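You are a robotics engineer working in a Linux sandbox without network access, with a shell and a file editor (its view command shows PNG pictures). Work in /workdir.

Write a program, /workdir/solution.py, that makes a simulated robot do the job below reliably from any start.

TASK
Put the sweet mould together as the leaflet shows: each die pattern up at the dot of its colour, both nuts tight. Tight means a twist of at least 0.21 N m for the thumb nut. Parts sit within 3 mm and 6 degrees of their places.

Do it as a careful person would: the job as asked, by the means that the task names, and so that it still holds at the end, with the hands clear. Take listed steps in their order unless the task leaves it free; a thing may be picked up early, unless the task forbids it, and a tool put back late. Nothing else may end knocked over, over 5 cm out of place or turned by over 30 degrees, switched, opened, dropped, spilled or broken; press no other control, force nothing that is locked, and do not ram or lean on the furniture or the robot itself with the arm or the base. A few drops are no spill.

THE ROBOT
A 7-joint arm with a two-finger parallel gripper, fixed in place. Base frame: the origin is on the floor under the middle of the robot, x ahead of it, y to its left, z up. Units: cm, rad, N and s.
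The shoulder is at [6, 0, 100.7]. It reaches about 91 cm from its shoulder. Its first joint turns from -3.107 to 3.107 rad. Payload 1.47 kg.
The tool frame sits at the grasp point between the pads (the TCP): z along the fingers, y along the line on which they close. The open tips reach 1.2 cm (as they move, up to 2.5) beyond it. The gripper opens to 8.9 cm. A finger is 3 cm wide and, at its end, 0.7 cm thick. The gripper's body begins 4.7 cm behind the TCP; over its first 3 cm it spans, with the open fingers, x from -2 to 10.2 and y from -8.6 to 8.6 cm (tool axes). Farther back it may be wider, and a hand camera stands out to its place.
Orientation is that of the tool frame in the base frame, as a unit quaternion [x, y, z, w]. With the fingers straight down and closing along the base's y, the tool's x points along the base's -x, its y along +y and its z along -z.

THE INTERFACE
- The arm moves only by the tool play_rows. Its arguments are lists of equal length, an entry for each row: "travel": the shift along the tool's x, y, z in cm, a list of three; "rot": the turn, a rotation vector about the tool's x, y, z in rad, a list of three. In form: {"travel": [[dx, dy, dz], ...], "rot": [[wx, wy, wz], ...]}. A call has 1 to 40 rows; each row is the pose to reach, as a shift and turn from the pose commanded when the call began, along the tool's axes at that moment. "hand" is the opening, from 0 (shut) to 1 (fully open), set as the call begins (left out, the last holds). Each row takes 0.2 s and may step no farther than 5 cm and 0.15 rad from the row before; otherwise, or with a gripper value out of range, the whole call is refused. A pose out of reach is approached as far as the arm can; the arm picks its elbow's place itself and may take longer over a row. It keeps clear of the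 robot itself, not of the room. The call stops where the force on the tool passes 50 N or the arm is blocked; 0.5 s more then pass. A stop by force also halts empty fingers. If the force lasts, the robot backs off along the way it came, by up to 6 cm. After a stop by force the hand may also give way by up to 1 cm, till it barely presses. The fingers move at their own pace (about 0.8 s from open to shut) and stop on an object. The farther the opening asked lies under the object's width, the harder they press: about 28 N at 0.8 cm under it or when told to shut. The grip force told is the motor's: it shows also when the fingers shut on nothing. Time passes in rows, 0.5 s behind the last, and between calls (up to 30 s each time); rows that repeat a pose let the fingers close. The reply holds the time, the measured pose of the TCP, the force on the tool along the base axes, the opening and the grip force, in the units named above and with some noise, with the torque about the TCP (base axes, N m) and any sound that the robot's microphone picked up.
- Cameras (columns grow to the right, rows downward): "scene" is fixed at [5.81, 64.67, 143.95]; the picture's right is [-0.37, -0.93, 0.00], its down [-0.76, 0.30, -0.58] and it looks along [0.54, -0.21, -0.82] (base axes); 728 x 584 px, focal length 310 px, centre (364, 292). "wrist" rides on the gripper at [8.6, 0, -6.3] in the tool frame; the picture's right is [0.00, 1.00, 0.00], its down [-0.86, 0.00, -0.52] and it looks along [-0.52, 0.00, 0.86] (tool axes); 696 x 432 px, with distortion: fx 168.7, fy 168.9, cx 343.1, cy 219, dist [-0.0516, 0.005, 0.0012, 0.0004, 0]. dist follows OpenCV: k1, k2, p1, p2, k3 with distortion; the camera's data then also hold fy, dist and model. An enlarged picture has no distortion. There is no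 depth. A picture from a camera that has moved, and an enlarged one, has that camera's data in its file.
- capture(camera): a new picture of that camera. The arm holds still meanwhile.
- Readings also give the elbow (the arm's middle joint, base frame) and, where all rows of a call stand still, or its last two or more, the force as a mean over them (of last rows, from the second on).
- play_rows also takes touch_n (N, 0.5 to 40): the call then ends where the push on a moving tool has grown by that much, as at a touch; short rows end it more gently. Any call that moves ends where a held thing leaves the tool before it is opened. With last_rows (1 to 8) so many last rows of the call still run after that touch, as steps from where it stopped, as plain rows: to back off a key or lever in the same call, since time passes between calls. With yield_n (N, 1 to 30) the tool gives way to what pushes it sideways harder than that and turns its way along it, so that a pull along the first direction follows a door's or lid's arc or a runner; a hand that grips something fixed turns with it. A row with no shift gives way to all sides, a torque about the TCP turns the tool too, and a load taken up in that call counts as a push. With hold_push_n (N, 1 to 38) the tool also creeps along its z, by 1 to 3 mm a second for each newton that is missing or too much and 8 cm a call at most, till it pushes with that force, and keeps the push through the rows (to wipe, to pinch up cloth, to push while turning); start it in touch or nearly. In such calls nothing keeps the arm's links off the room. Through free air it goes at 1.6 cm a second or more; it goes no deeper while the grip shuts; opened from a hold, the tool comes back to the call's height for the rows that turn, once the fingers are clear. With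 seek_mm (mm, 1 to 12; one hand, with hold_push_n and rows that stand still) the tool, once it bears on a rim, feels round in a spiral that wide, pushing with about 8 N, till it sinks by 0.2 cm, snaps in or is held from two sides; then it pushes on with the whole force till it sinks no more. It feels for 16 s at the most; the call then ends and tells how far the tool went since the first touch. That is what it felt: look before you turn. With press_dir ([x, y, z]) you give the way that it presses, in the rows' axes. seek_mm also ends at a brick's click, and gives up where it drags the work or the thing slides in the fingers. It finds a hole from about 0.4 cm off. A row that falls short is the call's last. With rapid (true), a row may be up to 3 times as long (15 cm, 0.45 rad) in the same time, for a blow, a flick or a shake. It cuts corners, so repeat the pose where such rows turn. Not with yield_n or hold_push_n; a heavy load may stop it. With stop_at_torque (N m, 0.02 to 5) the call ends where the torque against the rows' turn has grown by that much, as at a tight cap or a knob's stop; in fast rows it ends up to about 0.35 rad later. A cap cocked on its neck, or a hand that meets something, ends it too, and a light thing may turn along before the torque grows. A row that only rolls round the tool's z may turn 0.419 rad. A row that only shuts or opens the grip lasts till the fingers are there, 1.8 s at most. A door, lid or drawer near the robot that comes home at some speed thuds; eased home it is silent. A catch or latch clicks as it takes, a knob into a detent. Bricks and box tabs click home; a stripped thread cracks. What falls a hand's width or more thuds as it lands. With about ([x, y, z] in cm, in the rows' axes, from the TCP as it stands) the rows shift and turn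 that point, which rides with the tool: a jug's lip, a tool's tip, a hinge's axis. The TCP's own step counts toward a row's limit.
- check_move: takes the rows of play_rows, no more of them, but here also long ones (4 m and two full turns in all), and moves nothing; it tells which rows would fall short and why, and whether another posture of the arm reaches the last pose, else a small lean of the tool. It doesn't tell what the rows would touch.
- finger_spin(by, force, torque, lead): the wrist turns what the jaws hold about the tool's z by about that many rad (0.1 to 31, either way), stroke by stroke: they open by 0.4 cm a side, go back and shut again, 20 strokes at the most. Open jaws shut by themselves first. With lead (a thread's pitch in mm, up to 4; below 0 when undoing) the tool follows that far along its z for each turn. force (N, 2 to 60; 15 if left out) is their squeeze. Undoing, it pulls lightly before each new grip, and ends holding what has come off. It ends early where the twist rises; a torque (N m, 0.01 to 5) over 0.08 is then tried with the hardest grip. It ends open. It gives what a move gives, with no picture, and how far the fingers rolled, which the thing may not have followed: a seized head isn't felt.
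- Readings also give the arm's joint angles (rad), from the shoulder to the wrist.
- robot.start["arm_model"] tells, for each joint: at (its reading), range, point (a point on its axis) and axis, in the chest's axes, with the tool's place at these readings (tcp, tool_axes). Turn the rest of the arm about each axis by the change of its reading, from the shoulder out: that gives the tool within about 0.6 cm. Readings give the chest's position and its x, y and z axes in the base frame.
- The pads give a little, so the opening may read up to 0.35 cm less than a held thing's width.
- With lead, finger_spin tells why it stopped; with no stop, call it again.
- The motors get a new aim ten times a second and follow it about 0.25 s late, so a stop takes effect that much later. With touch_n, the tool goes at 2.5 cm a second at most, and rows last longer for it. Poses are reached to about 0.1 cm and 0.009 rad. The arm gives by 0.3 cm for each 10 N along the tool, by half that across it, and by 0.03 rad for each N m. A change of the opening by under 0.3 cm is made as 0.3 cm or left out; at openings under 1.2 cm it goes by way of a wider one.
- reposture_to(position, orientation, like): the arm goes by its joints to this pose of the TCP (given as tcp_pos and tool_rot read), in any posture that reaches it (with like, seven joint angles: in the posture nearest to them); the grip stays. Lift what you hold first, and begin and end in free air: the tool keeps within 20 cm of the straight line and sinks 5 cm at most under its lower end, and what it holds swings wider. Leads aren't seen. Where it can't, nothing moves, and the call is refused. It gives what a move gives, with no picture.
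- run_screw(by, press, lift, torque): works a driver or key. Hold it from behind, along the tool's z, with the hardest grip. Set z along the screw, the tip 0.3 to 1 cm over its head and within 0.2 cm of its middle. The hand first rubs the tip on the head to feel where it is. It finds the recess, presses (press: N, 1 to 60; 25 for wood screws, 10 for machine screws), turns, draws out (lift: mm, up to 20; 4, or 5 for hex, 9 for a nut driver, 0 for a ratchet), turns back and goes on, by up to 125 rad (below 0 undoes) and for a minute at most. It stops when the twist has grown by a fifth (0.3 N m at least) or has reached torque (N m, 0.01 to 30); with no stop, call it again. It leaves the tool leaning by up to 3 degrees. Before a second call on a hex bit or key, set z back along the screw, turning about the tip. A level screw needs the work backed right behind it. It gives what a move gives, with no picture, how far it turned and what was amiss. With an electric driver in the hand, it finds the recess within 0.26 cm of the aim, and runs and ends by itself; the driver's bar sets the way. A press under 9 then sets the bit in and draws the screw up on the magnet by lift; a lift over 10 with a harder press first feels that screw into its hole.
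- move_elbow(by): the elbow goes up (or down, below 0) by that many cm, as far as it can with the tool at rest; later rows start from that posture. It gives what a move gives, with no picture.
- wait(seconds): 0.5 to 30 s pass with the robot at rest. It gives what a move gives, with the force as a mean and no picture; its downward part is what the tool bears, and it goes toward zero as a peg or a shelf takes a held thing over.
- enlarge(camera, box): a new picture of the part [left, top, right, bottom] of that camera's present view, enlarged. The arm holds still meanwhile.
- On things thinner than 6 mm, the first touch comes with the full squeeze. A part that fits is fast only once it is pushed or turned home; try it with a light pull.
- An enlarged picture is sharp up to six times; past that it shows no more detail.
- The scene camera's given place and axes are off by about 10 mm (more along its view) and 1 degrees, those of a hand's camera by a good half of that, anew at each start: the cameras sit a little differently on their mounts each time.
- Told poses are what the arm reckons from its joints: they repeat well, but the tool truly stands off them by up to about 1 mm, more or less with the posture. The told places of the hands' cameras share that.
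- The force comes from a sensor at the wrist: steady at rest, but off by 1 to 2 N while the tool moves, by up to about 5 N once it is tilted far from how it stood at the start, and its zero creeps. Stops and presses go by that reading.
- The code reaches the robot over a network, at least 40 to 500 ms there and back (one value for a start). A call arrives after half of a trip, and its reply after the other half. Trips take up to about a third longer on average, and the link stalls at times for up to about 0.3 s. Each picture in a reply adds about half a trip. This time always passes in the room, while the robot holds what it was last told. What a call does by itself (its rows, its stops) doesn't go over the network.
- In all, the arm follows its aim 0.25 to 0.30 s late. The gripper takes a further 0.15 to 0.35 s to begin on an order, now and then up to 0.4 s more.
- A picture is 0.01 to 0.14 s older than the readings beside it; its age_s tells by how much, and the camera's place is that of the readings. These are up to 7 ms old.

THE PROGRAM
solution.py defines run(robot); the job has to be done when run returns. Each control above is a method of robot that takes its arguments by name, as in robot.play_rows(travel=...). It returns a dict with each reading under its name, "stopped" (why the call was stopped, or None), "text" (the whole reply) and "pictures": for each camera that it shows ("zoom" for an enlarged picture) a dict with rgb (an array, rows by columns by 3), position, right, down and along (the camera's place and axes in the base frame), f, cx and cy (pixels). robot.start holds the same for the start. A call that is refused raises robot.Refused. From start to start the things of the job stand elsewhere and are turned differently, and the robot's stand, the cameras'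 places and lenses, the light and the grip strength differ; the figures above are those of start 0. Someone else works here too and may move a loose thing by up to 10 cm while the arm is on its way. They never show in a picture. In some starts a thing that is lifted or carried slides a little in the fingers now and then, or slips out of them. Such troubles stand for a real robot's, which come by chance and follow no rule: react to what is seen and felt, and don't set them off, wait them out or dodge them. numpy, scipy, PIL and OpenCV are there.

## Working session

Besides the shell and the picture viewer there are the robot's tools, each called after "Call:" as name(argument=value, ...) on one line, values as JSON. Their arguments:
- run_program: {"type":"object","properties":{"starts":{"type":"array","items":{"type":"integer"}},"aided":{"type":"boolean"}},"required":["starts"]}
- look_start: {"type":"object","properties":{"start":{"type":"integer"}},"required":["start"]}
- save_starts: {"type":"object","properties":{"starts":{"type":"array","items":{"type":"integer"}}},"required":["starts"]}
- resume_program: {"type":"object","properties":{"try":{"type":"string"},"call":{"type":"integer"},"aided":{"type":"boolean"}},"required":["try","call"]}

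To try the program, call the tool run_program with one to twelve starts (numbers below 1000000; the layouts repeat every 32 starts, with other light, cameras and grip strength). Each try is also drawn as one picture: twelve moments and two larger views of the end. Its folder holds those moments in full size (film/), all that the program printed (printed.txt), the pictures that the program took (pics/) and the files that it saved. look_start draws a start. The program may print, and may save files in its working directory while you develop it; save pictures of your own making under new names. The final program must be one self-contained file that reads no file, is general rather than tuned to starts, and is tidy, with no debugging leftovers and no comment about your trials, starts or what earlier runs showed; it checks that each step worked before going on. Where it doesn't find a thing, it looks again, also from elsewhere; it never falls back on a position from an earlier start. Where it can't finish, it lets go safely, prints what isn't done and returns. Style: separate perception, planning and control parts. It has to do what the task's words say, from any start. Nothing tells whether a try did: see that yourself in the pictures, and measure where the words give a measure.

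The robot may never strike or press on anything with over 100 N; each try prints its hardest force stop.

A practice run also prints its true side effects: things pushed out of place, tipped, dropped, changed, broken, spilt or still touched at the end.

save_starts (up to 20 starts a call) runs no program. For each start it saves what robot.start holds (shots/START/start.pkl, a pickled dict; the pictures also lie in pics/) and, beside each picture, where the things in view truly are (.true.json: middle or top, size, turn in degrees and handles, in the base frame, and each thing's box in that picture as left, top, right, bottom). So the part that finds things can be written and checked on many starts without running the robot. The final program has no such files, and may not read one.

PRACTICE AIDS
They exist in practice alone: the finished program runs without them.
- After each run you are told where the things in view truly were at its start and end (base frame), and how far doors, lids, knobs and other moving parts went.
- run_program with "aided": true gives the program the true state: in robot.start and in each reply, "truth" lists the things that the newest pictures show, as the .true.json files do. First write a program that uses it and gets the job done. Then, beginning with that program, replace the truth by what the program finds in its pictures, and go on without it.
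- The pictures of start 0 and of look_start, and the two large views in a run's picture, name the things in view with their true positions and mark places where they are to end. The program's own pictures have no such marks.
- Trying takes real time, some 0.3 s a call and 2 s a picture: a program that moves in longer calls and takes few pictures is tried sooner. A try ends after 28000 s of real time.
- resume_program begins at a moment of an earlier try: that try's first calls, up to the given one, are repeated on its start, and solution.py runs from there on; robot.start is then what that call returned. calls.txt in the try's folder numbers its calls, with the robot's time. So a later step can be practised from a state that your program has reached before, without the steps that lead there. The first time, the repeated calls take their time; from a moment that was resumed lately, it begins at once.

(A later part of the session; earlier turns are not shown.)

```bash
cd /workdir && cat src/b_perception.py
```

```text
# =============================================================================
# Perception
# =============================================================================

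HUES = {"pink": 356.0, "yellow": 45.0, "green": 79.0}
OVERHEAD_SCALE = 10.0           # pixels per cm on the table
LEAST_RELIEF = 0.22
LEAST_SCORE = {BASE: 0.65, PLATE: 0.65, DIE: 0.7, NUT: 0.7, PUSHER: 0.55, LEAFLET: 0.5}


class View:
    """A picture without distortion. Its camera stands at told * mount; the fingers at tool are in front of it."""

    def __init__(self, rgb, told, mount, focal, centre, tool, opening, valid=None):
        self.image = cv2.GaussianBlur(rgb.astype(np.float32), (0, 0), 0.7)
        self.told, self.mount, self.focal, self.centre = told, mount, focal, np.array(centre, float)
        self.tool, self.opening = tool, opening
        self.valid = np.ones(rgb.shape[:2], bool) if valid is None else valid
        self._field = None

    @property
    def camera(self):
        return self.told * self.mount

    def project(self, points):
        local = self.camera.undo(points)
        return local[..., :2] / np.maximum(local[..., 2:], 0.3) * self.focal + self.centre

    def on_level(self, pixels, z):
        """The points at height z that these pixels show."""
        flat = (np.asarray(pixels, float) - self.centre) / self.focal
        rays = np.concatenate([flat, np.ones_like(flat[..., :1])], -1) @ self.camera.R.T
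        return self.camera.p + rays * (z - self.camera.p[2]) / np.minimum(rays[..., 2:], -0.05)

    def read(self, layer, pixels):
        """The values of a layer at these pixels, zero outside the picture."""
        u, v = np.moveaxis(np.rint(pixels).astype(int), -1, 0)
        height, width = self.valid.shape
        inside = (u >= 0) & (u < width) & (v >= 0) & (v < height)
        return layer[np.clip(v, 0, height - 1), np.clip(u, 0, width - 1)] * inside

    def shows(self, points):
        """Which points are in the picture and not behind the fingers."""
        local, eye = self.tool.undo(points), self.tool.undo(self.camera.p)
        free = last_exits(local, unit(eye - local), np.vstack([finger_boxes(self.opening), BODY_BOXES[:1]])) < 0.1
        return free & self.read(self.valid, self.project(points))

    def scale_at(self, point):
        return self.focal / max(self.camera.undo(point)[2], 1.0)

    def shrunk(self, factor):
        if factor > 0.9:
            return self
        image, valid = (cv2.resize(layer, None, fx=factor, fy=factor, interpolation=cv2.INTER_AREA)
                        for layer in (self.image, self.valid.astype(np.float32)))
        return View(image, self.told, self.mount, self.focal * factor, (self.centre + 0.5) * factor - 0.5,
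                    self.tool, self.opening, valid > 0.99)

    @property
    def field(self):
        """Edge direction as a complex number of twice its angle; near 1 in size on any clear edge."""
        if self._field is None:
            light = cv2.GaussianBlur(self.image.mean(2), (0, 0), 3)[..., None] + 30
            gradient = (cv2.Scharr(self.image, -1, 1, 0) + 1j * cv2.Scharr(self.image, -1, 0, 1)) / (32 * light)
            doubled = -(gradient ** 2).sum(2)
            self._field = (doubled / (abs(doubled) + 0.03 ** 2) * self.valid).astype(np.complex64)
        return self._field


def lens(focal, centre):
    return np.array([[focal, 0, centre[0]], [0, focal, centre[1]], [0, 0, 1]])


def overhead(views, table_z, middle, half_size):
    """Stitches views taken from one place into a view straight down from there."""
    camera = Pose(views[0].camera.p, np.diag([1, -1, -1]))
    pixels, focal = int(2 * half_size * OVERHEAD_SCALE), (camera.p[2] - table_z) * OVERHEAD_SCALE
    centre = pixels / 2 + (camera.p[:2] - middle[:2]) * (1, -1) * OVERHEAD_SCALE
    total, weights = np.zeros((pixels, pixels, 3), np.float32), np.zeros((pixels, pixels), np.float32)
    for view in views:
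        view = view.shrunk(1.5 * OVERHEAD_SCALE / view.scale_at(np.array([*middle[:2], table_z])))
        warp = lens(view.focal, view.centre) @ view.camera.R.T @ camera.R @ np.linalg.inv(lens(focal, centre))
        weight = cv2.distanceTransform(np.pad(view.valid, 1).astype(np.uint8), cv2.DIST_L2, 3)[1:-1, 1:-1] ** 2
        image, weight = (cv2.warpPerspective(layer, warp, weights.shape, flags=cv2.WARP_INVERSE_MAP | cv2.INTER_LINEAR)
                         for layer in (view.image, weight))
        steps = np.arange(pixels)
        weight *= warp[2, 0] * steps + warp[2, 1] * steps[:, None] + warp[2, 2] > 0
        total += image * weight[..., None]
        weights += weight
    valid = cv2.erode((weights > 1).astype(np.uint8), np.ones((7, 7))) > 0
    image = total / np.maximum(weights, 1e-3)[..., None]
    return View(image, camera, ORIGIN, focal, centre, views[0].tool, views[0].opening, valid)


def hidden(points, eye, things):
    """Which points have one of the things between them and the eye."""
    towards = unit(eye - points)
    rays = points[:, None] + np.geomspace(0.06, 30, 52)[:, None] * towards[:, None]
    blocked = np.zeros(len(points), bool)
    for thing in things:
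        near = np.linalg.norm(np.cross(thing.middle - points, towards), axis=1) < thing.shape.radius + 3
        blocked[near] |= thing.contains(rays[near]).any(1)
    return blocked


def facing_edges(thing, eye):
    """The points and tangents of the edges that the thing turns to the eye."""
    edges = thing.shape.edges(thing.pose.undo(eye))
    points, tangents = thing.pose.apply(edges[:, :3]), edges[:, 3:] @ thing.pose.R.T
    facing = ~hidden(points, eye, [thing])
    return points[facing], tangents[facing]


def visible_edges(thing, view, others=()):
    points, tangents = facing_edges(thing, view.camera.p)
    free = view.shows(points) & ~hidden(points, view.camera.p, others)
    return points[free], tangents[free]


def share_in_sight(thing, view, others):
    return len(visible_edges(thing, view, others)[0]) / len(facing_edges(thing, view.camera.p)[0])


def outline_score(view, points, tangents):
    """From about 0 to 1: how well the picture's edges run along these (over the last but one axis)."""
    pixels = view.project(points)
    along = view.project(points + 0.02 * tangents) - pixels
    along = along[..., 0] - 1j * along[..., 1]
    agreement = (view.read(view.field, pixels) * (along / (abs(along) + 1e-9)) ** 2).real
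    return agreement.sum(-1) / np.maximum(view.read(view.valid, pixels).sum(-1), 0.5 * points.shape[-2] + 1)


def is_there(thing, view, others=()):
    """Scores the thing on the picture, and tells whether that is good enough; less will do in the hand's shadow."""
    allowance = 0.22 * (np.linalg.norm(thing.middle - view.tool.p) < 12)
    view = view.shrunk(2 * OVERHEAD_SCALE / view.scale_at(thing.middle))
    thing.score = float(outline_score(view, *visible_edges(thing, view, others)))
    return thing.score > LEAST_SCORE[thing.shape] - allowance and share_in_sight(thing, view, others) > 0.3


def snap(thing, view, shifts, others=()):
    """Moves the thing by whichever of the shifts suits the picture best."""
    view = view.shrunk(OVERHEAD_SCALE / view.scale_at(thing.middle))
    points, tangents = visible_edges(thing, view, others)
    scores = outline_score(view, points + shifts[:, None], tangents)
    thing.pose = thing.pose.moved(shifts[scores.argmax()])


def shift_grid(axis_a, axis_b, reach, step=0.1):
    steps = np.arange(-reach, reach + step / 2, step)
    return np.array([a * np.asarray(axis_a) + b * np.asarray(axis_b) for a in steps for b in steps])


def nearest_edges(view, pixels, normals, reach):
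    """For each pixel, the offset along its normal to a clear edge close by, and a weight."""
    offsets = np.arange(-reach - 1, reach + 1.01, 0.5)
    lines = pixels[:, None] + offsets[:, None] * normals[:, None]
    sideways = normals[:, None, ::-1] * (1, -1)
    profiles = np.mean([cv2.remap(view.image, (lines + k * sideways).astype(np.float32), None, cv2.INTER_CUBIC,
                                  borderMode=cv2.BORDER_REPLICATE) for k in (-1.5, 0, 1.5)], axis=0)
    slope, offsets = np.linalg.norm(profiles[:, 2:] - profiles[:, :-2], axis=2), offsets[1:-1]
    peaks = (slope[:, 1:-1] >= slope[:, 2:]) & (slope[:, 1:-1] > slope[:, :-2])
    merit = peaks * np.sqrt(slope[:, 1:-1]) * np.exp(-(offsets[1:-1] / reach) ** 2)
    rows, best = np.arange(len(pixels)), merit.argmax(1) + 1
    before, peak, after = (slope[rows, best + k] for k in (-1, 0, 1))
    found = offsets[best] + np.clip(0.25 * (before - after) / np.minimum(before - 2 * peak + after, -1e-6), -0.5, 0.5)
    usable = peaks.any(1) & view.read(view.valid, pixels + found[:, None] * normals)
    return found, usable * np.clip((peak - 1.5) / 8, 0, 1)


def edge_equations(thing, view, others, reach):
    """Pixel errors of the thing's edges, their weights, and their rates of change with
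    the thing's pose (shift, turn) and the camera's (shift, turn, along its own axes)."""
    points, tangents = visible_edges(thing, view, others)
    if not len(points):
        return np.zeros(0), np.zeros(0), np.zeros((0, 12))
    pixels = view.project(points)
    along = view.project(points + 0.02 * tangents) - pixels
    normals = unit(along[:, ::-1] * (1, -1) + 1e-9)
    errors, weights = nearest_edges(view, pixels, normals, max(1.5, reach * view.scale_at(thing.middle)))
    local = view.camera.undo(points)
    rates = np.column_stack([normals, -(normals * local[:, :2]).sum(1) / local[:, 2]]) * view.focal / local[:, 2:]
    outer = rates @ view.camera.R.T
    return errors, weights, np.hstack([outer, np.cross(points - thing.middle, outer), -rates, -np.cross(local, rates)])


ON_TABLE = np.diag([1.0, 1.0, 0, 0, 0, 0.05])
UPRIGHT = np.diag([1.0, 1.0, 1.0, 0, 0, 0.05])
ANY_WAY = np.diag([0.5, 0.5, 0.5, 0.2, 0.2, 0.2])
SUNK_IN_HAND = np.diag([0.03, 0.1, 0.5, 0.003, 0.002, 0.003])
SWUNG_IN_HAND = np.diag([0.5, 0.1, 0.5, 0.003, 0.05, 0.003])
MOUNT_PLAY = np.diag([0.3, 0.3, 0.3, 0.01, 0.01, 0.01])


def fit(thing, views, play, others=(), reaches=(0.2, 0.1, 0.06, 0.04), mount_play=np.zeros((6, 6))):
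    """Refines the thing's pose, and with mount_play the camera's mount, on the pictures' edges.
    The columns of play are the shifts and turns that are to be expected."""
    basis = np.block([[play, np.zeros((6, 6))], [np.zeros((6, 6)), mount_play]])
    done = np.zeros(12)
    for reach in reaches:
        errors, weights, rates = map(np.concatenate, zip(*(edge_equations(thing, v, others, reach) for v in views)))
        rates, step = rates @ basis, np.zeros(12)
        tolerance = max(0.5, 0.3 * reach * max(view.scale_at(thing.middle) for view in views))
        for _ in range(6):
            weighted = rates.T * weights / (tolerance ** 2 + (errors - rates @ step) ** 2)
            step = np.linalg.solve(weighted @ rates + np.eye(12), weighted @ errors - done)
        done += step
        change = basis @ step
        middle = thing.middle + change[:3]
        thing.pose = thing.pose.moved(0, change[3:6])
        thing.pose = thing.pose.moved(middle - thing.middle)
        for view in views:
            view.mount = view.mount * Pose(change[6:9], turn(change[9:]))


def ring_map(top, radius, z, table_z):
    """Over the table's pixels in an overhead view: how clear a level circle at height z above each is."""
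    growth = (top.camera.p[2] - table_z) / (top.camera.p[2] - z)
    size = radius * growth * OVERHEAD_SCALE
    v, u = np.mgrid[-int(size) - 3:int(size) + 4, -int(size) - 3:int(size) + 4]
    band = np.exp(-((np.hypot(u, v) - size) / 1.0) ** 2)
    kernel = -band * np.exp(2j * np.arctan2(v, u)) / band.sum()
    response = sum(cv2.filter2D(part(top.field).copy(), -1, part(kernel)) for part in (np.real, np.imag))
    scaling = np.column_stack([np.eye(2) / growth, top.centre * (1 - 1 / growth)])
    return cv2.warpAffine(response, scaling, response.shape[::-1])


def peaks_of(response, top, table_z, least, most):
    rows, columns = np.nonzero((response >= cv2.dilate(response, np.ones((9, 9)))) & (response > least))
    order = np.argsort(-response[rows, columns])[:most]
    return top.on_level(np.column_stack([columns, rows])[order], table_z)


def find_block(shape, top, table_z, others=()):
    """The best match for the base or the plate, lying flat, in an overhead view."""
    rings = ring_map(top, 1.95, table_z + shape.height - 0.1, table_z)
    rotations = turn(np.outer(np.arange(0, 2 * np.pi, 0.02), UP))
    points, tangents = (np.einsum("aij,nj->ani", rotations, part) for part in np.hsplit(shape.top_edges[::2], 2))
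    matches = []
    for spot in peaks_of(rings, top, table_z, 0.15, 25):
        for hole in POCKETS:
            middles = spot - hole * rotations[:, :, 0]
            scores = outline_score(top, points + middles[:, None], tangents)
            matches.append((scores.max(), Thing(shape, Pose(middles[scores.argmax()], rotations[scores.argmax()]))))
    things = [thing for _, thing in sorted(matches, key=lambda match: -match[0])[:4]]
    for thing in things:
        fit(thing, [top], ON_TABLE + np.diag([0, 0, 0.3 * (shape is BASE), 0, 0, 0]), others, (0.4, 0.25, 0.15))
    things = [thing for thing in things if is_there(thing, top, others) and not overlaps(thing, others)]
    return max(things, key=lambda thing: thing.score, default=None)


def overlaps(thing, others):
    core = thing.middle + 0.7 * (thing.skin - thing.middle)
    return any(other.shape.spans(other.pose.undo(core)).mean() > 0.1 for other in others)


def colour_at(view, points):
    """Hue in degrees and saturation at these points, or None if they don't show."""
    pixels = view.project(points)[view.shows(points)]
    if len(pixels) < 3:
        return None
    rgb = np.median([view.read(view.image[..., k], pixels) for k in range(3)], axis=1)
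    return cv2.cvtColor(np.float32(rgb / 255)[None, None], cv2.COLOR_RGB2HSV)[0, 0, :2]


def hue_error(hue, colour):
    return abs(wrap(hue - HUES[colour], 360))


def die_colour(die, view):
    """The colour of a die's top, or None if what stands there has none of the dies' colours."""
    sample = colour_at(view, die.pose.apply(circle(0, DIE.height, 1.1)[:, :3]))
    if sample is None:
        return None
    colour = min(HUES, key=lambda name: hue_error(sample[0], name))
    plain_wood = colour == "yellow" and sample[1] < 0.55
    return None if plain_wood or sample[1] < 0.15 or hue_error(sample[0], colour) > 25 else colour


def dot_colours(base, views):
    """The colours of the dots, pocket by pocket."""
    samples = [[colour_at(view, base.pose.apply(circle(x, BASE.height, DOT_RADIUS / 2, DOT_Y)[:, :3]))
                for view in views] for x in POCKETS]
    return min(itertools.permutations(HUES), key=lambda order: sum(
        hue_error(sample[0], colour) for colour, dot in zip(order, samples) for sample in dot if sample is not None))


CUES = {DIE: [(1.75, 2.75)], NUT: [(1.44, 1.8), (0.43, 1.8)], PUSHER: [(1.8, 1.7), (1.2, 5.2), (0.9, 5.5)]}


def find_round_parts(top, table_z, others):
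    """The dies, nuts and pushers that stand on the table in an overhead view."""
    matches = []
    for shape, cues in CUES.items():
        response = np.mean([ring_map(top, radius, table_z + z, table_z) for radius, z in cues], axis=0)
        for spot in peaks_of(response, top, table_z, 0.2, 25):
            thing = Thing(shape, Pose(spot))
            if overlaps(thing, others) or share_in_sight(thing, top, others) < 0.6:
                continue
            fit(thing, [top], ON_TABLE, others, (0.2, 0.12))
            if shape is DIE:
                thing.colour = die_colour(thing, top)
            if is_there(thing, top, others) and (shape is not DIE or thing.colour):
                matches.append(thing)
    found = []
    for thing in sorted(matches, key=lambda match: -match.score):
        if not overlaps(thing, found):
            found.append(thing)
    return found


def find_leaflet(top, base, others):
    """The leaflet that stands behind the base, told from the wood by its paler colour."""
    paleness = cv2.GaussianBlur(top.image[..., 2] / (top.image[..., 0] + 1), (0, 0), 3)
    outline = LEAFLET.edges(None)[::2, :3]
    inwards = np.where(outline[:, 2:] < 1e-6, LEAFLET.slope, -np.sign(outline[:, :1]) * (1, 0, 0))
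    spots = base.pose.apply([(x, y, 0) for x in np.arange(-30, 30, 1.0) for y in np.arange(3, 36, 0.7)])
    best = 0.0, None
    for yaw in base.pose.yaw + np.arange(-0.6, 0.6, 0.04):
        rotation = turn(yaw * UP)
        inner, outer = (top.project(spots[:, None] + (outline + side * inwards) @ rotation.T) for side in (0.6, -0.8))
        contrast = np.clip(top.read(paleness, inner) - top.read(paleness, outer), -0.15, 0.15)
        scores = (contrast * top.read(top.valid, inner) * top.read(top.valid, outer)).mean(1)
        if scores.max() > best[0]:
            best = scores.max(), Thing(LEAFLET, Pose(spots[scores.argmax()], rotation))
    if best[0] < 0.05:
        return None
    fit(best[1], [top], ON_TABLE, others, (0.7, 0.4, 0.2))
    return best[1] if is_there(best[1], top, others) else None


def locate(thing, view, others, reach):
    """Finds a thing again within reach of where it stood."""
    snap(thing, view, shift_grid((1, 0, 0), (0, 1, 0), reach), others)
    fit(thing, [view], ON_TABLE, others, (0.3, 0.15, 0.08, 0.05))
    return is_there(thing, view, others)


def locate_in_hand(part, view, others):
    """Finds a held part. It is taken to be where it was, or else to have sunk between the
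    pads, unless the picture clearly speaks for a slide sideways or a swing."""
    x, _, z = view.tool.R.T
    guesses = []
    for doubt, shifts, play in ((0, np.zeros((1, 3)), SUNK_IN_HAND),
                                (0.04, np.outer(np.arange(-0.6, 1.3, 0.1), z), SUNK_IN_HAND),
                                (0.15, shift_grid(x, z, 0.8), SWUNG_IN_HAND)):
        guess = part.at(part.pose)
        snap(guess, view, shifts, others)
        fit(guess, [view], np.kron(np.eye(2), view.tool.R) @ play, others, (0.2, 0.1, 0.06, 0.04))
        if is_there(guess, view, others):
            guesses.append((guess.score - doubt, guess.pose))
    if guesses:
        part.pose = max(guesses, key=lambda guess: guess[0])[1]
    return bool(guesses)


def changed_spots(top, before, table_z):
    """The points of the table round which an overhead view differs most from an earlier one from the same place."""
    spot = top.on_level(top.centre, table_z)
    shift = np.column_stack([np.eye(2), top.project(spot) - before.project(spot)])
    image, valid = (cv2.warpAffine(layer, shift, top.valid.shape) for layer in (before.image, np.float32(before.valid)))
    ratio = np.log(cv2.GaussianBlur(top.image, (0, 0), 1.2) + 15) - np.log(cv2.GaussianBlur(image, (0, 0), 1.2) + 15)
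    light = ratio.mean(2)
    difference = np.linalg.norm(ratio - light[..., None], axis=2) + abs(light - cv2.GaussianBlur(light, (0, 0), 6))
    grid = np.mgrid[:len(valid):5, :len(valid):5].T
    clear = top.shows(top.on_level(grid.reshape(-1, 2), table_z)).reshape(grid.shape[:2])
    clear = cv2.erode(cv2.resize(np.float32(clear), valid.shape) * valid, np.ones((25, 25))) > 0.99
    return peaks_of(cv2.GaussianBlur(np.clip(difference - 0.05, 0, 0.12) * clear, (0, 0), 12), top, table_z, 0.006, 20)


def without(view, things):
    """The view with the edges of known things blanked out."""
    valid = np.uint8(view.valid)
    for thing in things:
        points, tangents = visible_edges(thing, view, [other for other in things if other is not thing])
        strokes = np.int32(np.rint(view.project(points[:, None] + [[-0.25], [0.25]] * tangents[:, None])))
        cv2.polylines(valid, list(strokes), False, 0, max(1, round(0.16 * view.scale_at(thing.middle))))
    return View(view.image, view.told, view.mount, view.focal, view.centre, view.tool, view.opening, valid > 0)


RESTS = {DIE: (0, np.pi / 2, np.pi), NUT: (0, np.pi / 2, np.pi), PUSHER: (0, 1.745, np.pi)}
TUMBLES = [leaning(lean, towards) for lean in np.linspace(0, np.pi, 15)
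           for towards in np.linspace(0, 2 * np.pi, int(28 * np.sin(lean)) + 1, endpoint=False)]


def likeliest(part, views, trials, scale, count):
    """Distinct poses of a round part that suit the views best. Each trial is a rotation and places for the middle."""
    middle, matches, guesses = trials[0][1].mean(0), [], []
    views = [view.shrunk(scale / view.scale_at(middle)) for view in views]
    for rotation, places in trials:
        if part.shape is not DIE or rotation[2, 2] > -0.01:     # a die's outline is the same either way up
            edges = [facing_edges(part.about(np.zeros(3), rotation), view.camera.p - middle) for view in views]
            scores = np.mean([outline_score(view, points[::2] + places[:, None], tangents[::2])
                              for view, (points, tangents) in zip(views, edges)], axis=0)
            matches.append((scores.max(), part.about(places[scores.argmax()], rotation)))
    for _, guess in sorted(matches, key=lambda match: -match[0]):
        if all(guess.pose.R[:, 2] @ other.pose.R[:, 2] < 0.94 for other in guesses):
            guesses.append(guess)
    return guesses[:count]


def tumbled_guesses(part, views, spots):
    """Likely poses of a round part that is turned any way, with its middle at one of the spots."""
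    return likeliest(part, views, [(rotation, spots) for rotation in TUMBLES], 5, 8)


def resting_guesses(part, views, spot, table_z):
    """Likely poses of a round part that rests on the table, about where the first view shows that spot."""
    grid, trials = shift_grid((1, 0, 0), (0, 1, 0), 2.6, 0.13), []
    for lean in RESTS[part.shape]:
        height = part.about(spot, leaning(lean, 0)).lowered_to(table_z).middle[2]
        places = views[0].on_level(views[0].project(spot), height) + grid
        trials += [(leaning(lean, towards), places) for towards in np.arange(0, 2 * np.pi * np.sin(lean) + 0.01, 0.13)]
    return likeliest(part, views, trials, 9, 6)


def rest_near(part):
    """The lean at which a round part rests on a level top, if it is near one."""
    return next((lean for lean in RESTS[part.shape] if abs(part.pose.lean - lean) < 0.12), None)


def best_fit(guesses, views, others, table_z):
    """Of these guesses, each refined, the one that the views bear out best.
    It may not be inside anything, and is more likely to lie at rest than propped up."""
    views = [view.shrunk(1.5 * OVERHEAD_SCALE / view.scale_at(guesses[0].middle)) for view in views]
    for guess in guesses:
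        fit(guess, views, ANY_WAY, others, (0.4, 0.25, 0.15, 0.08))
        guess.score = np.mean([outline_score(view, *visible_edges(guess, view, others)) for view in views])
        guess.score *= np.mean([share_in_sight(guess, view, others) for view in views]) ** 0.25
        if len(views) > 1:
            guess.score -= max(0, table_z - 0.2 - guess.skin[:, 2].min()) + 0.1 * (rest_near(guess) is None)
            guess.score -= sum(thing.contains(guess.skin).mean() for thing in others)
    return max(guesses, key=lambda guess: guess.score)


def find_stray(part, view, spot, table_z):
    """The likeliest pose of a round part that an overhead view shows near a spot of the table."""
    pixels = view.project(spot + shift_grid((1, 0, 0), (0, 1, 0), 2.0, 0.2))
    spots = np.vstack([view.on_level(pixels, table_z + height) for height in (1.5, 5.5)])
    guesses = tumbled_guesses(part, [view], spots) + resting_guesses(part, [view], spot, table_z)
    return best_fit(guesses, [view], (), table_z)


def relief(die, view):
    """From 0 to 1: how patterned the die's top looks, and how squarely the view faces it."""
    view = view.shrunk(2 * OVERHEAD_SCALE / view.scale_at(die.middle))
    face = die.pose.apply(np.vstack([circle(0, DIE.height, radius)[:, :3] for radius in np.arange(0.3, 1.4, 0.1)]))
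    facing = unit(view.camera.p - face[0]) @ die.pose.R[:, 2] * view.shows(face).mean()
    return abs(view.read(view.field, view.project(face))).mean(), facing


def pattern_up(die, views):
    """The die, turned over if need be, so that its top is the end with the pattern."""
    ends = die, die.about(die.middle, die.pose.R @ turn((0, np.pi, 0)))
    looks = np.array([[relief(end, view) for view in views] for end in ends])
    votes = ((looks[..., 0] - LEAST_RELIEF) * np.maximum(0, looks[..., 1] - 0.3)).sum(1)
    return ends[np.argmax(votes)]


def identify(guess, views, others, table_z):
    """How a round part lies that the first view has shown at guess; None if the other views don't bear that out."""
    blanked = [without(view, others) for view in views]
    pixels = views[0].project(guess.middle + shift_grid((1, 0, 0), (0, 1, 0), 0.6, 0.2))
    spots = np.vstack([views[0].on_level(pixels, table_z + height) for height in np.arange(0.7, 9.2, 0.3)])
    guesses = tumbled_guesses(guess, blanked, spots) + resting_guesses(guess, blanked, guess.middle, table_z)
    best = best_fit([guess.at(guess.pose)] + guesses, blanked, others, table_z)
    if best.score < 0.6 * LEAST_SCORE[best.shape]:
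        return None
    if best.shape is DIE:
        if best.colour not in [die_colour(best, view) for view in views]:
            return None
        best = pattern_up(best, views[1:])
    lean = best.pose.lean if rest_near(best) is None else rest_near(best)
    best = best.about(best.middle, leaning(lean, heading(best.pose.R[:, 2])))
    return best.lowered_to(table_z) if best.skin[:, 2].min() < table_z + 0.3 else best


def calibrate(base, views, others):
    """Finds how the camera truly sits on the hand, and the base, from views from several sides."""
    rows, middles = [], []
    for view in views:
        seen = base.at(base.pose)
        snap(seen, view, shift_grid((1, 0, 0), (0, 1, 0), 2.0), others)
        fit(seen, [view], UPRIGHT, others, (0.5, 0.3, 0.15))
        rows.append(np.hstack([np.eye(3), -view.camera.R]))
        middles.append(seen.middle)
    rows = np.vstack(rows + [np.hstack([np.zeros((3, 3)), 0.1 * np.eye(3)])])
    middle, shift = np.split(np.linalg.lstsq(rows, np.hstack(middles + [np.zeros(3)]), rcond=None)[0], 2)
    base.pose = base.pose.moved(middle - base.middle)
    for view in views:
        view.mount = view.mount * Pose(shift)
    fit(base, views, UPRIGHT, others, (0.4, 0.25, 0.15, 0.1, 0.06, 0.04), MOUNT_PLAY)
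    return all([is_there(base, view, others) for view in views])
```

```bash
cd /workdir && cat src/c_planning.py src/d_control.py
```

```text
# =============================================================================
# Planning
# =============================================================================

USUAL_TABLE_HEIGHT = 74.0
ARM_LENGTH, WRIST_OFFSET, HAND_LENGTH = 64.9, 7.6, 24.7
MOST_TWIST = 2.4                # of the wrist, either way from its middle
LEAST_BEND = 0.3                # between forearm and hand
TRAVEL_HEIGHT = 8.6             # of empty fingers over the table: clear of anything loose
CARRY_GAP = 1.3                 # between a carried part and what it passes over
BOWS = (0, 8, -8, 16, -16, 25, -25)
ALL_ROUND, TWO_WAYS = np.arange(24) * np.pi / 12, (0, np.pi)
CROSSWISE = ALL_ROUND[[5, 6, 7, 17, 18, 19]]


class Mishap(Exception):
    """A step didn't work, or there is no way to do it."""


class World:
    """What is known of the table."""

    def __init__(self):
        self.table_z = USUAL_TABLE_HEIGHT   # measured once the base is found
        self.base = self.leaflet = None
        self.loose, self.fitted = [], []
        self.footholds = []                 # points that are known to be on the table

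    def things(self, but=None):
        return [thing for thing in (self.base, self.leaflet, *self.fitted, *self.loose) if thing not in (None, but)]

    def skin(self, but=None):
        return np.vstack([np.zeros((0, 3))] + [thing.skin for thing in self.things(but)])


def tool_rotation(yaw, tilt=0.0):
    """Fingers down and the camera on the side of yaw; tilt swings the fingers to that side."""
    return turn(yaw * UP) @ np.diag([1.0, -1.0, -1.0]) @ turn((0, tilt, 0))


def grown(boxes, sideways, upright):
    return boxes + np.outer((-1, 1), (sideways, sideways, upright))


def lift_needed(pose, boxes, points):
    """How far boxes at this pose have to rise to be above all the points that they would meet."""
    near = points[np.linalg.norm(points[:, :2] - pose.p[:2], axis=1) < 24]
    return last_exits(pose.undo(near), -pose.R[2], boxes).max(initial=-np.inf)


def room_round(tool, boxes, points):
    """The free width round the hand on its way straight down to this pose; 0 if there is none."""
    def passes(gap):
        return lift_needed(tool, grown(boxes, gap, 0.05), points) <= 0

    return next(filter(passes, (2.5, 1.5, 0.9, 0.5)), 0.25) if passes(0.25) else 0


class Hold:
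    """A way to hold a part: the pose of the pads' middle on it, and a gap for each finger as it comes down."""

    def __init__(self, pads, width, gap, cost):
        self.tool = pads * Pose((0, 0, PAD_MIDDLE - tip_reach(width)))
        self.width, self.opening, self.cost = width, width + 2 * gap, cost
        self.boxes = np.vstack([finger_boxes(width), hand_boxes(self.opening)])
        self.corners = box_corners(np.vstack([self.boxes, grown(BODY_BOXES, 0.7, 0.7)])).reshape(-1, 3)


GAPS = ((0.7, 0.0), (0.35, 0.5))                                            # and their costs
ROUND_HOLDS = {DIE: (1.45, 3.6), NUT: (0.47, 2.95), PUSHER: (3.4, 2.4)}     # height of the tips, width
GIRTHS = {DIE: [(3.6, 0.1, 2.7)], NUT: [(2.95, 0.7, 1.7)],                  # width, and from which height to which
          PUSHER: [(2.4, 3.8, 5.2), (3.6, 0.1, 1.7)]}


def holds_for(shape, tilt=0.0):
    """The holds for an upright part."""
    def pads(x, y, tips):
        return Pose((x, y, max(tips, 0.3 + FINGER_HALF_WIDTH * abs(np.sin(tilt))) + PAD_MIDDLE), tool_rotation(0, tilt))

    if shape is not PLATE:
        tips, width = ROUND_HOLDS[shape]
        return [Hold(pads(x, 0, tips), width, gap, cost + 4 * abs(x)) for x in (0, 0.7, -0.7) for gap, cost in GAPS]
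    across = [Hold(pads(x, 0, 0.6), 2 * PLATE.half_y, gap, cost + 0.3 * abs(x))
              for gap, cost in GAPS for x in (0, -1.5, 1.5, -3, 3)]
    wall = PLATE.half_y - np.sqrt(HOLE_RADIUS ** 2 - FINGER_HALF_WIDTH ** 2)
    by_hole = [Hold(pads(0, side * (PLATE.half_y - wall / 2), 1.8), wall, 0.7, 2.5) for side in (-1, 1)]
    return across + by_hole * (tilt == 0)


def holds_across(shape, level, width, low, high):
    """The holds across one girth of a round part; level has the table's axes in the part's frame."""
    girth = np.outer(np.linspace(low, high, 20), UP)
    depth = -((shape.skin - girth.mean(0)) @ level[:, 2]).min()
    tilts, asides = np.arange(-0.9, 0.95, 0.15), np.arange(-1.2, 1.3, 0.2)
    for yaw, tilt, aside, rise in itertools.product(TWO_WAYS, tilts, asides, (0, 0.4, 0.8)):
        least = 0.25 + FINGER_HALF_WIDTH * abs(np.sin(tilt)) + PAD_MIDDLE * np.cos(tilt) - depth
        pads = Pose(girth.mean(0) + level @ (aside, 0, max(0, least) + rise), level @ tool_rotation(yaw, tilt))
        x, _, z = pads.undo(girth).T
        length = (high - low) * np.mean((abs(x) < FINGER_HALF_WIDTH - 0.15) & (z < PAD_MIDDLE - 0.1) & (z > -2))
        for gap, cost in GAPS if length > 0.35 else ():
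            hold = Hold(pads, width, gap, cost + 0.5 * abs(aside) + 0.5 * rise + 1 / length)
            if lift_needed(Pose((0, 0, 0), level.T) * hold.tool, finger_boxes(width + 0.2), shape.skin @ level) <= 0:
                yield hold


def tipped_holds(shape, lean):
    """The holds for a round part that leans so far: across it, or at a pinch by its ends."""
    level = leaning(lean, 0).T
    holds = [hold for girth in GIRTHS[shape] for hold in holds_across(shape, level, *girth)]
    if abs(lean - np.pi / 2) < 0.25:
        for yaw, aside in itertools.product((np.pi / 2, -np.pi / 2), (0, 0.7, -0.7)):
            pads = Pose(shape.height / 2 * UP + level @ (0, aside, 0), level @ tool_rotation(yaw))
            holds.append(Hold(pads, shape.height, 0.7, 4 + abs(aside)))
    return sorted(holds, key=lambda hold: hold.cost)


class Transfer:
    """How a part gets to its goal: the hold, the tool's pose in the part's frame, and the part's last pose."""

    def __init__(self, hold, grasp, goal):
        self.hold, self.grasp, self.goal = hold, grasp, goal


class Planner:
    """Chooses viewpoints, holds and routes that keep the hand clear of what is known of the world."""

    def __init__(self, world, shoulder):
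        self.world, self.shoulder = world, shoulder
        self.whim, self.dice = 0.0, np.random.default_rng(0)    # varies the choice of holds after a mishap

    def azimuth(self, point):
        return heading(point - self.shoulder)

    def twist(self, tool):
        """The tool's yaw against the arm's direction: about minus the last joint's angle."""
        return wrap(tool.yaw - self.azimuth(tool.p))

    def reach_left(self, tool):
        wrist = tool.undo(self.shoulder) + HAND_LENGTH * UP
        return ARM_LENGTH - np.hypot(np.hypot(*wrist[:2]) - WRIST_OFFSET, wrist[2])

    def wrist_bend(self, tool):
        """The least angle that forearm and hand may make; the wrist flips over where that comes to nothing."""
        arm = tool.apply(-HAND_LENGTH * UP) - self.shoulder
        return np.arccos(unit(arm) @ tool.R[:, 2]) - np.arccos(min(1.0, np.linalg.norm(arm) / ARM_LENGTH))

    def station(self, azimuth, radius):
        """A high pose in which the camera looks straight down at the table."""
        spot = self.shoulder[:2] + radius * np.array([np.cos(azimuth), np.sin(azimuth)])
        return Pose((*spot, self.world.table_z + 30), tool_rotation(azimuth, 0.54))

    def viewpoint(self, target, twist, tilt, distance):
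        """A pose, clear of everything and within reach, that has the target ahead of the fingers."""
        rotation = tool_rotation(self.azimuth(target) + twist, tilt)
        tool = Pose(target - distance * rotation[:, 2], rotation)
        while self.reach_left(tool) < 2:
            tool = tool.moved(unit(self.shoulder - tool.p) * (1, 1, 0))
        return tool.moved(max(0, lift_needed(tool, grown(hand_boxes(0), 2.5, 2), self.world.skin())) * UP)

    def turns_of(self, part):
        """The turns about the vertical that leave a part looking the same; some are square with the base."""
        if part.shape is PLATE:
            return TWO_WAYS
        return (0,) if np.sin(part.pose.lean) > 0.05 else ALL_ROUND + self.world.base.pose.yaw - part.pose.yaw

    def stances(self, part, hold, turns, points):
        """(cost, twist, the part's pose) for each turn of the part in which the hand can come down on it."""
        found = []
        for angle in turns:
            pose = part.about(part.middle, turn(angle * UP) @ part.pose.R).pose
            tool = pose * hold.tool
            twist, reach_left = self.twist(tool), self.reach_left(tool)
            if (abs(twist) < MOST_TWIST and reach_left > (0.7 if len(turns) <= 2 else 1.5)
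                    and self.wrist_bend(tool) > LEAST_BEND and (room := room_round(tool, hold.boxes, points))):
                camera_out = np.linalg.norm(tool.apply((10, 0, 0)) - self.world.base.pose.p)
                strain = 1 / reach_left + max(0, abs(twist) - 1.9) + (np.pi - tool.lean) ** 2
                cost = 1 / room + strain + 0.01 * camera_out
                found.append((cost + self.whim * self.dice.random(), twist, pose))
        return found

    def clears_table(self, pose, hold):
        tool = pose * hold.tool
        return tool.lean > np.pi - 0.95 and tool.apply(hold.corners)[:, 2].min() > self.world.table_z + 0.2

    def best_transfer(self, part, goal, holds, goal_turns):
        points, best = self.world.skin(but=part), (np.inf, None)
        for hold in holds:
            if hold.cost + 1.3 > best[0] or not self.clears_table(part.pose, hold) or not self.clears_table(goal, hold):
                continue
            picks = self.stances(part, hold, self.turns_of(part), points)
            places = self.stances(part.at(goal), hold, goal_turns, points) if picks else []
            for (pick_cost, pick_twist, pick), (place_cost, place_twist, place) in itertools.product(picks, places):
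                cost = hold.cost + pick_cost + place_cost + 0.25 * abs(pick_twist - place_twist)
                if cost < best[0]:
                    turned = part.pose.inverse() * pick
                    best = cost, Transfer(hold, turned * hold.tool, place * turned.inverse())
        return best[1]

    def transfer(self, part, goal):
        """The best way to bring an upright part to the goal, or None."""
        return self.best_transfer(part, goal, holds_for(part.shape), TWO_WAYS)

    def off_table(self, points):
        """How far each point lies outside the part of the table that is known."""
        sides = ConvexHull(np.array(self.world.footholds)[:, :2]).equations
        return (points[:, :2] @ sides[:, :2].T + sides[:, 2]).max(1)

    def free_spots(self, part, room=2.5, reach=4):
        """Poses on the table with that much room round them and reach to spare; the nearest first."""
        points, here = self.world.skin(but=part), part.pose.p
        spots = here + shift_grid((1, 0, 0), (0, 1, 0), 50, 2.5)
        for spot in sorted(spots[self.off_table(spots) < 0], key=lambda spot: np.linalg.norm(spot - here)):
            pose = Pose((*spot[:2], self.world.table_z), turn(part.pose.yaw * UP))
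            if (self.reach_left(Pose(pose.p, tool_rotation(0))) > reach and np.linalg.norm(spot - here) > 3
                    and lift_needed(pose, grown(part.shape.boxes, room, 0), points) <= 0):
                yield pose

    def relocation(self, part):
        """A transfer to a free spot, with the hand leaning as far as it takes; or None."""
        for spot in itertools.islice(self.free_spots(part), 0, 32, 8):
            for tilt in (0.3, 0.45, 0.6, -0.3, -0.45):
                if transfer := self.best_transfer(part, spot, holds_for(part.shape, tilt), self.turns_of(part)):
                    return transfer
        return None

    def righting(self, part):
        """A transfer that brings a tipped round part to a free spot: so near upright that it will
        stand, if the hand can lean that far, else on its side and across the arm; or None."""
        lean, side, points = part.pose.lean, RESTS[part.shape][1], self.world.skin(but=part)
        holds = [hold for hold in tipped_holds(part.shape, lean) if self.clears_table(part.pose, hold)]
        spots = [spot for room, reach in ((8, 18), (5, 18), (2.5, 18), (2.5, 4))
                 for spot in itertools.islice(self.free_spots(part, room, reach), 0, 9, 8)]
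        for left in (0, 0.2, 0.4, side, side + 0.15, side + 0.3, lean):
            goals = [part.about(spot.p, leaning(left, self.azimuth(spot.p))).lowered_to(self.world.table_z).pose
                     for spot in spots]
            usable = list(itertools.islice((hold for hold in holds if goals and self.clears_table(goals[0], hold)
                                            and self.stances(part, hold, self.turns_of(part), points)), 16))
            turns = CROSSWISE if np.sin(left) > 0.8 else ALL_ROUND[::2]
            for goal in goals:
                if transfer := self.best_transfer(part, goal, usable, turns):
                    return transfer
        return None

    def track(self, start, twist, goal, bows, step):
        """Poses from start, where the wrist has that twist, to goal; bowed to the left near each end."""
        swing = self.twist(goal) - twist + wrap(self.azimuth(goal.p) - self.azimuth(start.p))
        rest = Rotation.from_matrix(turn(-swing * UP) @ goal.R @ start.R.T).as_rotvec()
        left, s = unit(np.cross(UP, goal.p - start.p) + 1e-9), np.linspace(0, 1, 60)[:, None]
        aside = 3 * s * (1 - s) * ((1 - s) * bows[0] + s * bows[1])
        curve = start.p + s * s * (3 - 2 * s) * (goal.p - start.p) + aside * left
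        lengths = np.cumsum(np.linalg.norm(np.diff(curve, axis=0, prepend=curve[:1]), axis=1) + 1e-9)
        count = int(max(lengths[-1] / step, (abs(swing) + np.linalg.norm(rest)) / (0.05 * step))) + 1
        return [Pose([np.interp(share * lengths[-1], lengths, axis) for axis in curve.T],
                     turn(share * swing * UP) @ turn(share * rest) @ start.R) for share in np.linspace(0, 1, count + 1)]

    def route(self, start, twist, goal, opening, load=None):
        """Poses from straight above start to straight above goal, over everything in between.
        A load is kept low, and goes round things rather than over them."""
        points, step = self.world.skin(but=load), 1.5 if load else 2.8
        side, floor = step / 2 + 0.8, self.world.table_z + (0 if load else TRAVEL_HEIGHT - CARRY_GAP)
        bodies = [(ORIGIN, grown(hand_boxes(opening), side, CARRY_GAP))]
        if load:
            in_hand = start.inverse() * load.pose
            bodies.append((in_hand, grown(load.shape.boxes, side, CARRY_GAP)))

        def least_height(tool):
            return tool.p[2] + max(max(lift_needed(tool * place, boxes, points),
                                       floor - (tool * place).apply(box_corners(boxes))[..., 2].min())
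                                   for place, boxes in bodies)

        def exposure(track):
            """How much the load would pass over, in length times height. It counts for more in front
            of the base, where something that is lost may roll off the table."""
            poses = [tool * in_hand for tool in track]
            tops = [pose.p[2] + lift_needed(pose, grown(load.shape.boxes, 0.6, 0), points) for pose in poses]
            in_front = self.world.base.pose.undo(np.array([pose.p for pose in poses]))[:, 1] < -0.5
            return step * np.maximum(np.array(tops) - floor, 0) @ (1 + 3 * in_front * (load.shape is PUSHER))

        best = np.inf, None
        for bows in sorted(itertools.product(BOWS, BOWS), key=np.linalg.norm):
            cost = 0.15 * np.linalg.norm(bows)
            if cost >= best[0]:
                break
            track = self.track(start, twist, goal, bows, step)
            if load:
                strays = any(bows) and self.off_table(np.array([tool.p for tool in track])).max() > 2.5
                cost += exposure(track) + 200 * strays
            if cost < best[0]:
                least = np.array([least_height(tool) if load else max(least_height(tool), tool.p[2]) for tool in track])
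                least = maximum_filter1d(least, 3)
                heights = np.minimum(np.maximum.accumulate(least), np.maximum.accumulate(least[::-1])[::-1])
                poses = [tool.moved((height - tool.p[2]) * UP) for tool, height in zip(track, heights)]
                cost += heights.max() - max(start.p[2], goal.p[2])
                cost += 0.25 * step * np.sum(heights - min(start.p[2], goal.p[2])) if load else 0
                if cost < best[0] and min(map(self.reach_left, poses)) > 0:
                    best = cost, poses
        if best[1] is None:
            raise Mishap("there is no free way for the hand")
        return best[1]

    def stroke_range(self, nut, hold):
        """The twists, high and low, between which the hand can turn a nut without meeting anything."""
        points, twists = self.world.skin(but=nut), np.arange(-MOST_TWIST, MOST_TWIST + 0.01, 0.1)
        rooms = np.array([room_round(self.on_nut(nut, hold, twist), hold.boxes, points) for twist in twists])
        for room in (2.5, 1.5, 0.9):
            spans = [twists[[high, low]] for high in range(len(twists)) for low in range(max(0, high - 30), high - 11)
                     if rooms[low:high + 1].min() >= room]
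            if spans:
                return max(spans, key=lambda span: 30 * np.ptp(span) - abs(span).max())
        raise Mishap("there is no room to turn the nut")

    def on_nut(self, nut, hold, twist):
        return Pose(nut.pose.p, turn((self.azimuth(nut.pose.p) + twist) * UP)) * hold.tool


# =============================================================================
# Control
# =============================================================================

TILES = [(x, y, x + 0.375, y + 0.375) for x in (0.15, 0.47) for y in (0.12, 0.41)]     # shares of the picture


def line(start, end, step, turn_step=0.14):
    """Poses after start up to end, no more than a step apart."""
    shift, rotvec = end.p - start.p, Rotation.from_matrix(end.R @ start.R.T).as_rotvec()
    count = int(max(np.linalg.norm(shift) / step, np.linalg.norm(rotvec) / turn_step)) + 1
    return [start.moved(s * shift, s * rotvec) for s in np.arange(1, count + 1) / count]


class Arm:
    """Moves the tool. Its poses are kept in line with the camera's, which is what bias is for."""

    def __init__(self, robot):
        self.robot, self.reading, self.bias = robot, robot.start, np.zeros(3)
        self.aim = self.pose

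    @property
    def pose(self):
        return Pose(self.reading["tcp_pos"] + self.bias, Rotation.from_quat(self.reading["tool_rot"]).as_matrix())

    @property
    def width(self):
        return max(0.0, self.reading["width"])

    def shift_bias(self, shift):
        self.bias, self.aim = self.bias + shift, self.aim.moved(shift)

    def play(self, poses, opening=None, **options):
        """One call of rows; tells why it was stopped, if it was."""
        rows = [self.aim.inverse() * pose for pose in poses]
        turns = [Rotation.from_matrix(row.R).as_rotvec().tolist() for row in rows]
        if opening is not None:
            options["hand"] = min(1.0, opening / FULL_OPENING)
        self.reading = self.robot.play_rows(travel=[row.p.tolist() for row in rows], rot=turns, **options)
        self.aim = self.pose if self.reading["stopped"] else poses[-1]
        return self.reading["stopped"]

    def follow(self, poses, step=4.0, opening=None):
        """Goes through the poses and comes to rest, so that a picture can be taken."""
        poses = [self.aim, *poses]
        rows = [row for start, end in zip(poses, poses[1:]) for row in line(start, end, step, 0.145)] + 3 * poses[-1:]
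        for calls in np.array_split(np.array(rows), len(rows) // 21 + 1):
            if stop := self.play(calls, opening):
                raise Mishap(f"the arm was stopped: {stop}")
        self.check_arrival()

    def check_arrival(self):
        if np.linalg.norm(self.pose.p - self.aim.p) > 0.8:
            self.aim = self.pose
            raise Mishap("the arm didn't get where it was sent")

    def settle(self, target):
        """Goes to a pose close by, and makes up for the last tenths of a millimetre."""
        self.follow([target], 1.5)
        for _ in range(3):
            error = self.pose.p - target.p
            if np.linalg.norm(error[:2]) < 0.06:
                break
            self.follow([self.aim.moved(-0.6 * error * (1, 1, 0))])

    def reposture(self, target, joints):
        """Goes to a pose by the joints, ending with them as near to these as may be."""
        position, orientation = target.p - self.bias, Rotation.from_matrix(target.R).as_quat()
        self.reading = self.robot.reposture_to(position=position.tolist(), orientation=orientation.tolist(), like=joints)
        self.aim = self.pose

    def rise(self, height):
        """Rises into free air, and takes the pose there for the aim: work in touch may have shifted that."""
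        self.follow([self.aim.moved(height * UP)], 2.0)
        self.aim = self.pose

    def feel_down(self, depth, force, step):
        """Sinks by up to depth; tells why it stopped, if it did."""
        rows = line(self.aim, self.aim.moved(-depth * UP), max(step, depth / 38))
        return self.play(rows + rows[-1:], touch_n=force)

    def feel_round(self, force):
        """Presses down and circles till what is held sinks into its hole."""
        self.play(20 * [self.aim], hold_push_n=force, seek_mm=3)
        self.aim = self.pose

    def set_opening(self, opening):
        self.play([self.aim], opening)

    def roll(self, angle, step, sink=0.0, **options):
        """Turns the tool clockwise, as seen from above, and sinks as it does."""
        shares = np.linspace(0, 1, int(abs(angle) / step) + 2)[1:]
        return self.play([self.aim.moved(-s * sink * UP, -s * angle * UP) for s in shares], **options)

    def torque(self, readings=1):
        """The twist on the tool about the vertical, as a mean."""
        values = [self.reading["wrist_torque"][2]]
        for _ in range(readings - 1):
            self.play([self.aim])
            values.append(self.reading["wrist_torque"][2])
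        return np.mean(values)


def told_pose(picture):
    axes = np.column_stack([picture["right"], picture["down"], picture["along"]])
    return Pose(picture["position"], Rotation.from_matrix(axes).as_matrix())


class Camera:
    """The camera on the hand. It is told to sit at on_tool, and truly sits at on_tool * mount."""

    def __init__(self, robot, arm):
        self.robot, self.arm, self.data = robot, arm, robot.start["pictures"]["wrist"]
        self.size = np.array(self.data["rgb"].shape[1::-1])
        self.on_tool, self.mount = arm.pose.inverse() * told_pose(self.data), ORIGIN
        self.sightings = []

    def enlarged(self, box):
        picture = self.robot.enlarge(camera="wrist", box=[int(side) for side in box])["pictures"]["zoom"]
        told = told_pose(picture)
        self.sightings.append((self.arm.pose.R, told.p - self.arm.reading["tcp_pos"]))
        self.arm.shift_bias(told.p - self.arm.pose.apply(self.on_tool.p))
        return View(picture["rgb"], told, self.mount, picture["f"], (picture["cx"] - 0.5, picture["cy"] - 0.5),
                    self.arm.pose, self.arm.width)

    def tiles(self):
        return [self.enlarged(np.tile(self.size, 2) * tile) for tile in TILES]

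    def look_at(self, points, margin):
        """A view that takes in these points and a margin round them."""
        data = self.data
        local = (self.arm.pose * self.on_tool * self.mount).undo(points)
        depth = np.maximum(local[:, 2:], 2.0)
        flat = np.clip(np.vstack([(local[:, :2] + side * margin) / depth for side in (-1, 1)]), -2, 2)
        square = (flat ** 2).sum(1, keepdims=True)
        flat *= 1 + data["dist"][0] * square + data["dist"][1] * square ** 2
        pixels = flat * (data["f"], data["fy"]) + (data["cx"], data["cy"])
        middle, half = (pixels.max(0) + pixels.min(0)) / 2, np.maximum(np.ptp(pixels, axis=0) / 2, self.size / 12)
        return self.enlarged([*np.clip(middle - half, 0, self.size - 20), *np.clip(middle + half, 20, self.size)])

    def adopt(self, mount):
        """Takes over a calibration, and parts the camera's told place on the tool from the readings' bias."""
        rows = np.vstack([np.hstack([rotation, np.eye(3)]) for rotation, _ in self.sightings])
        place = np.linalg.lstsq(rows, np.hstack([offset for _, offset in self.sightings]), rcond=None)[0][:3]
        self.on_tool, self.mount = Pose(place, self.on_tool.R), mount
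```

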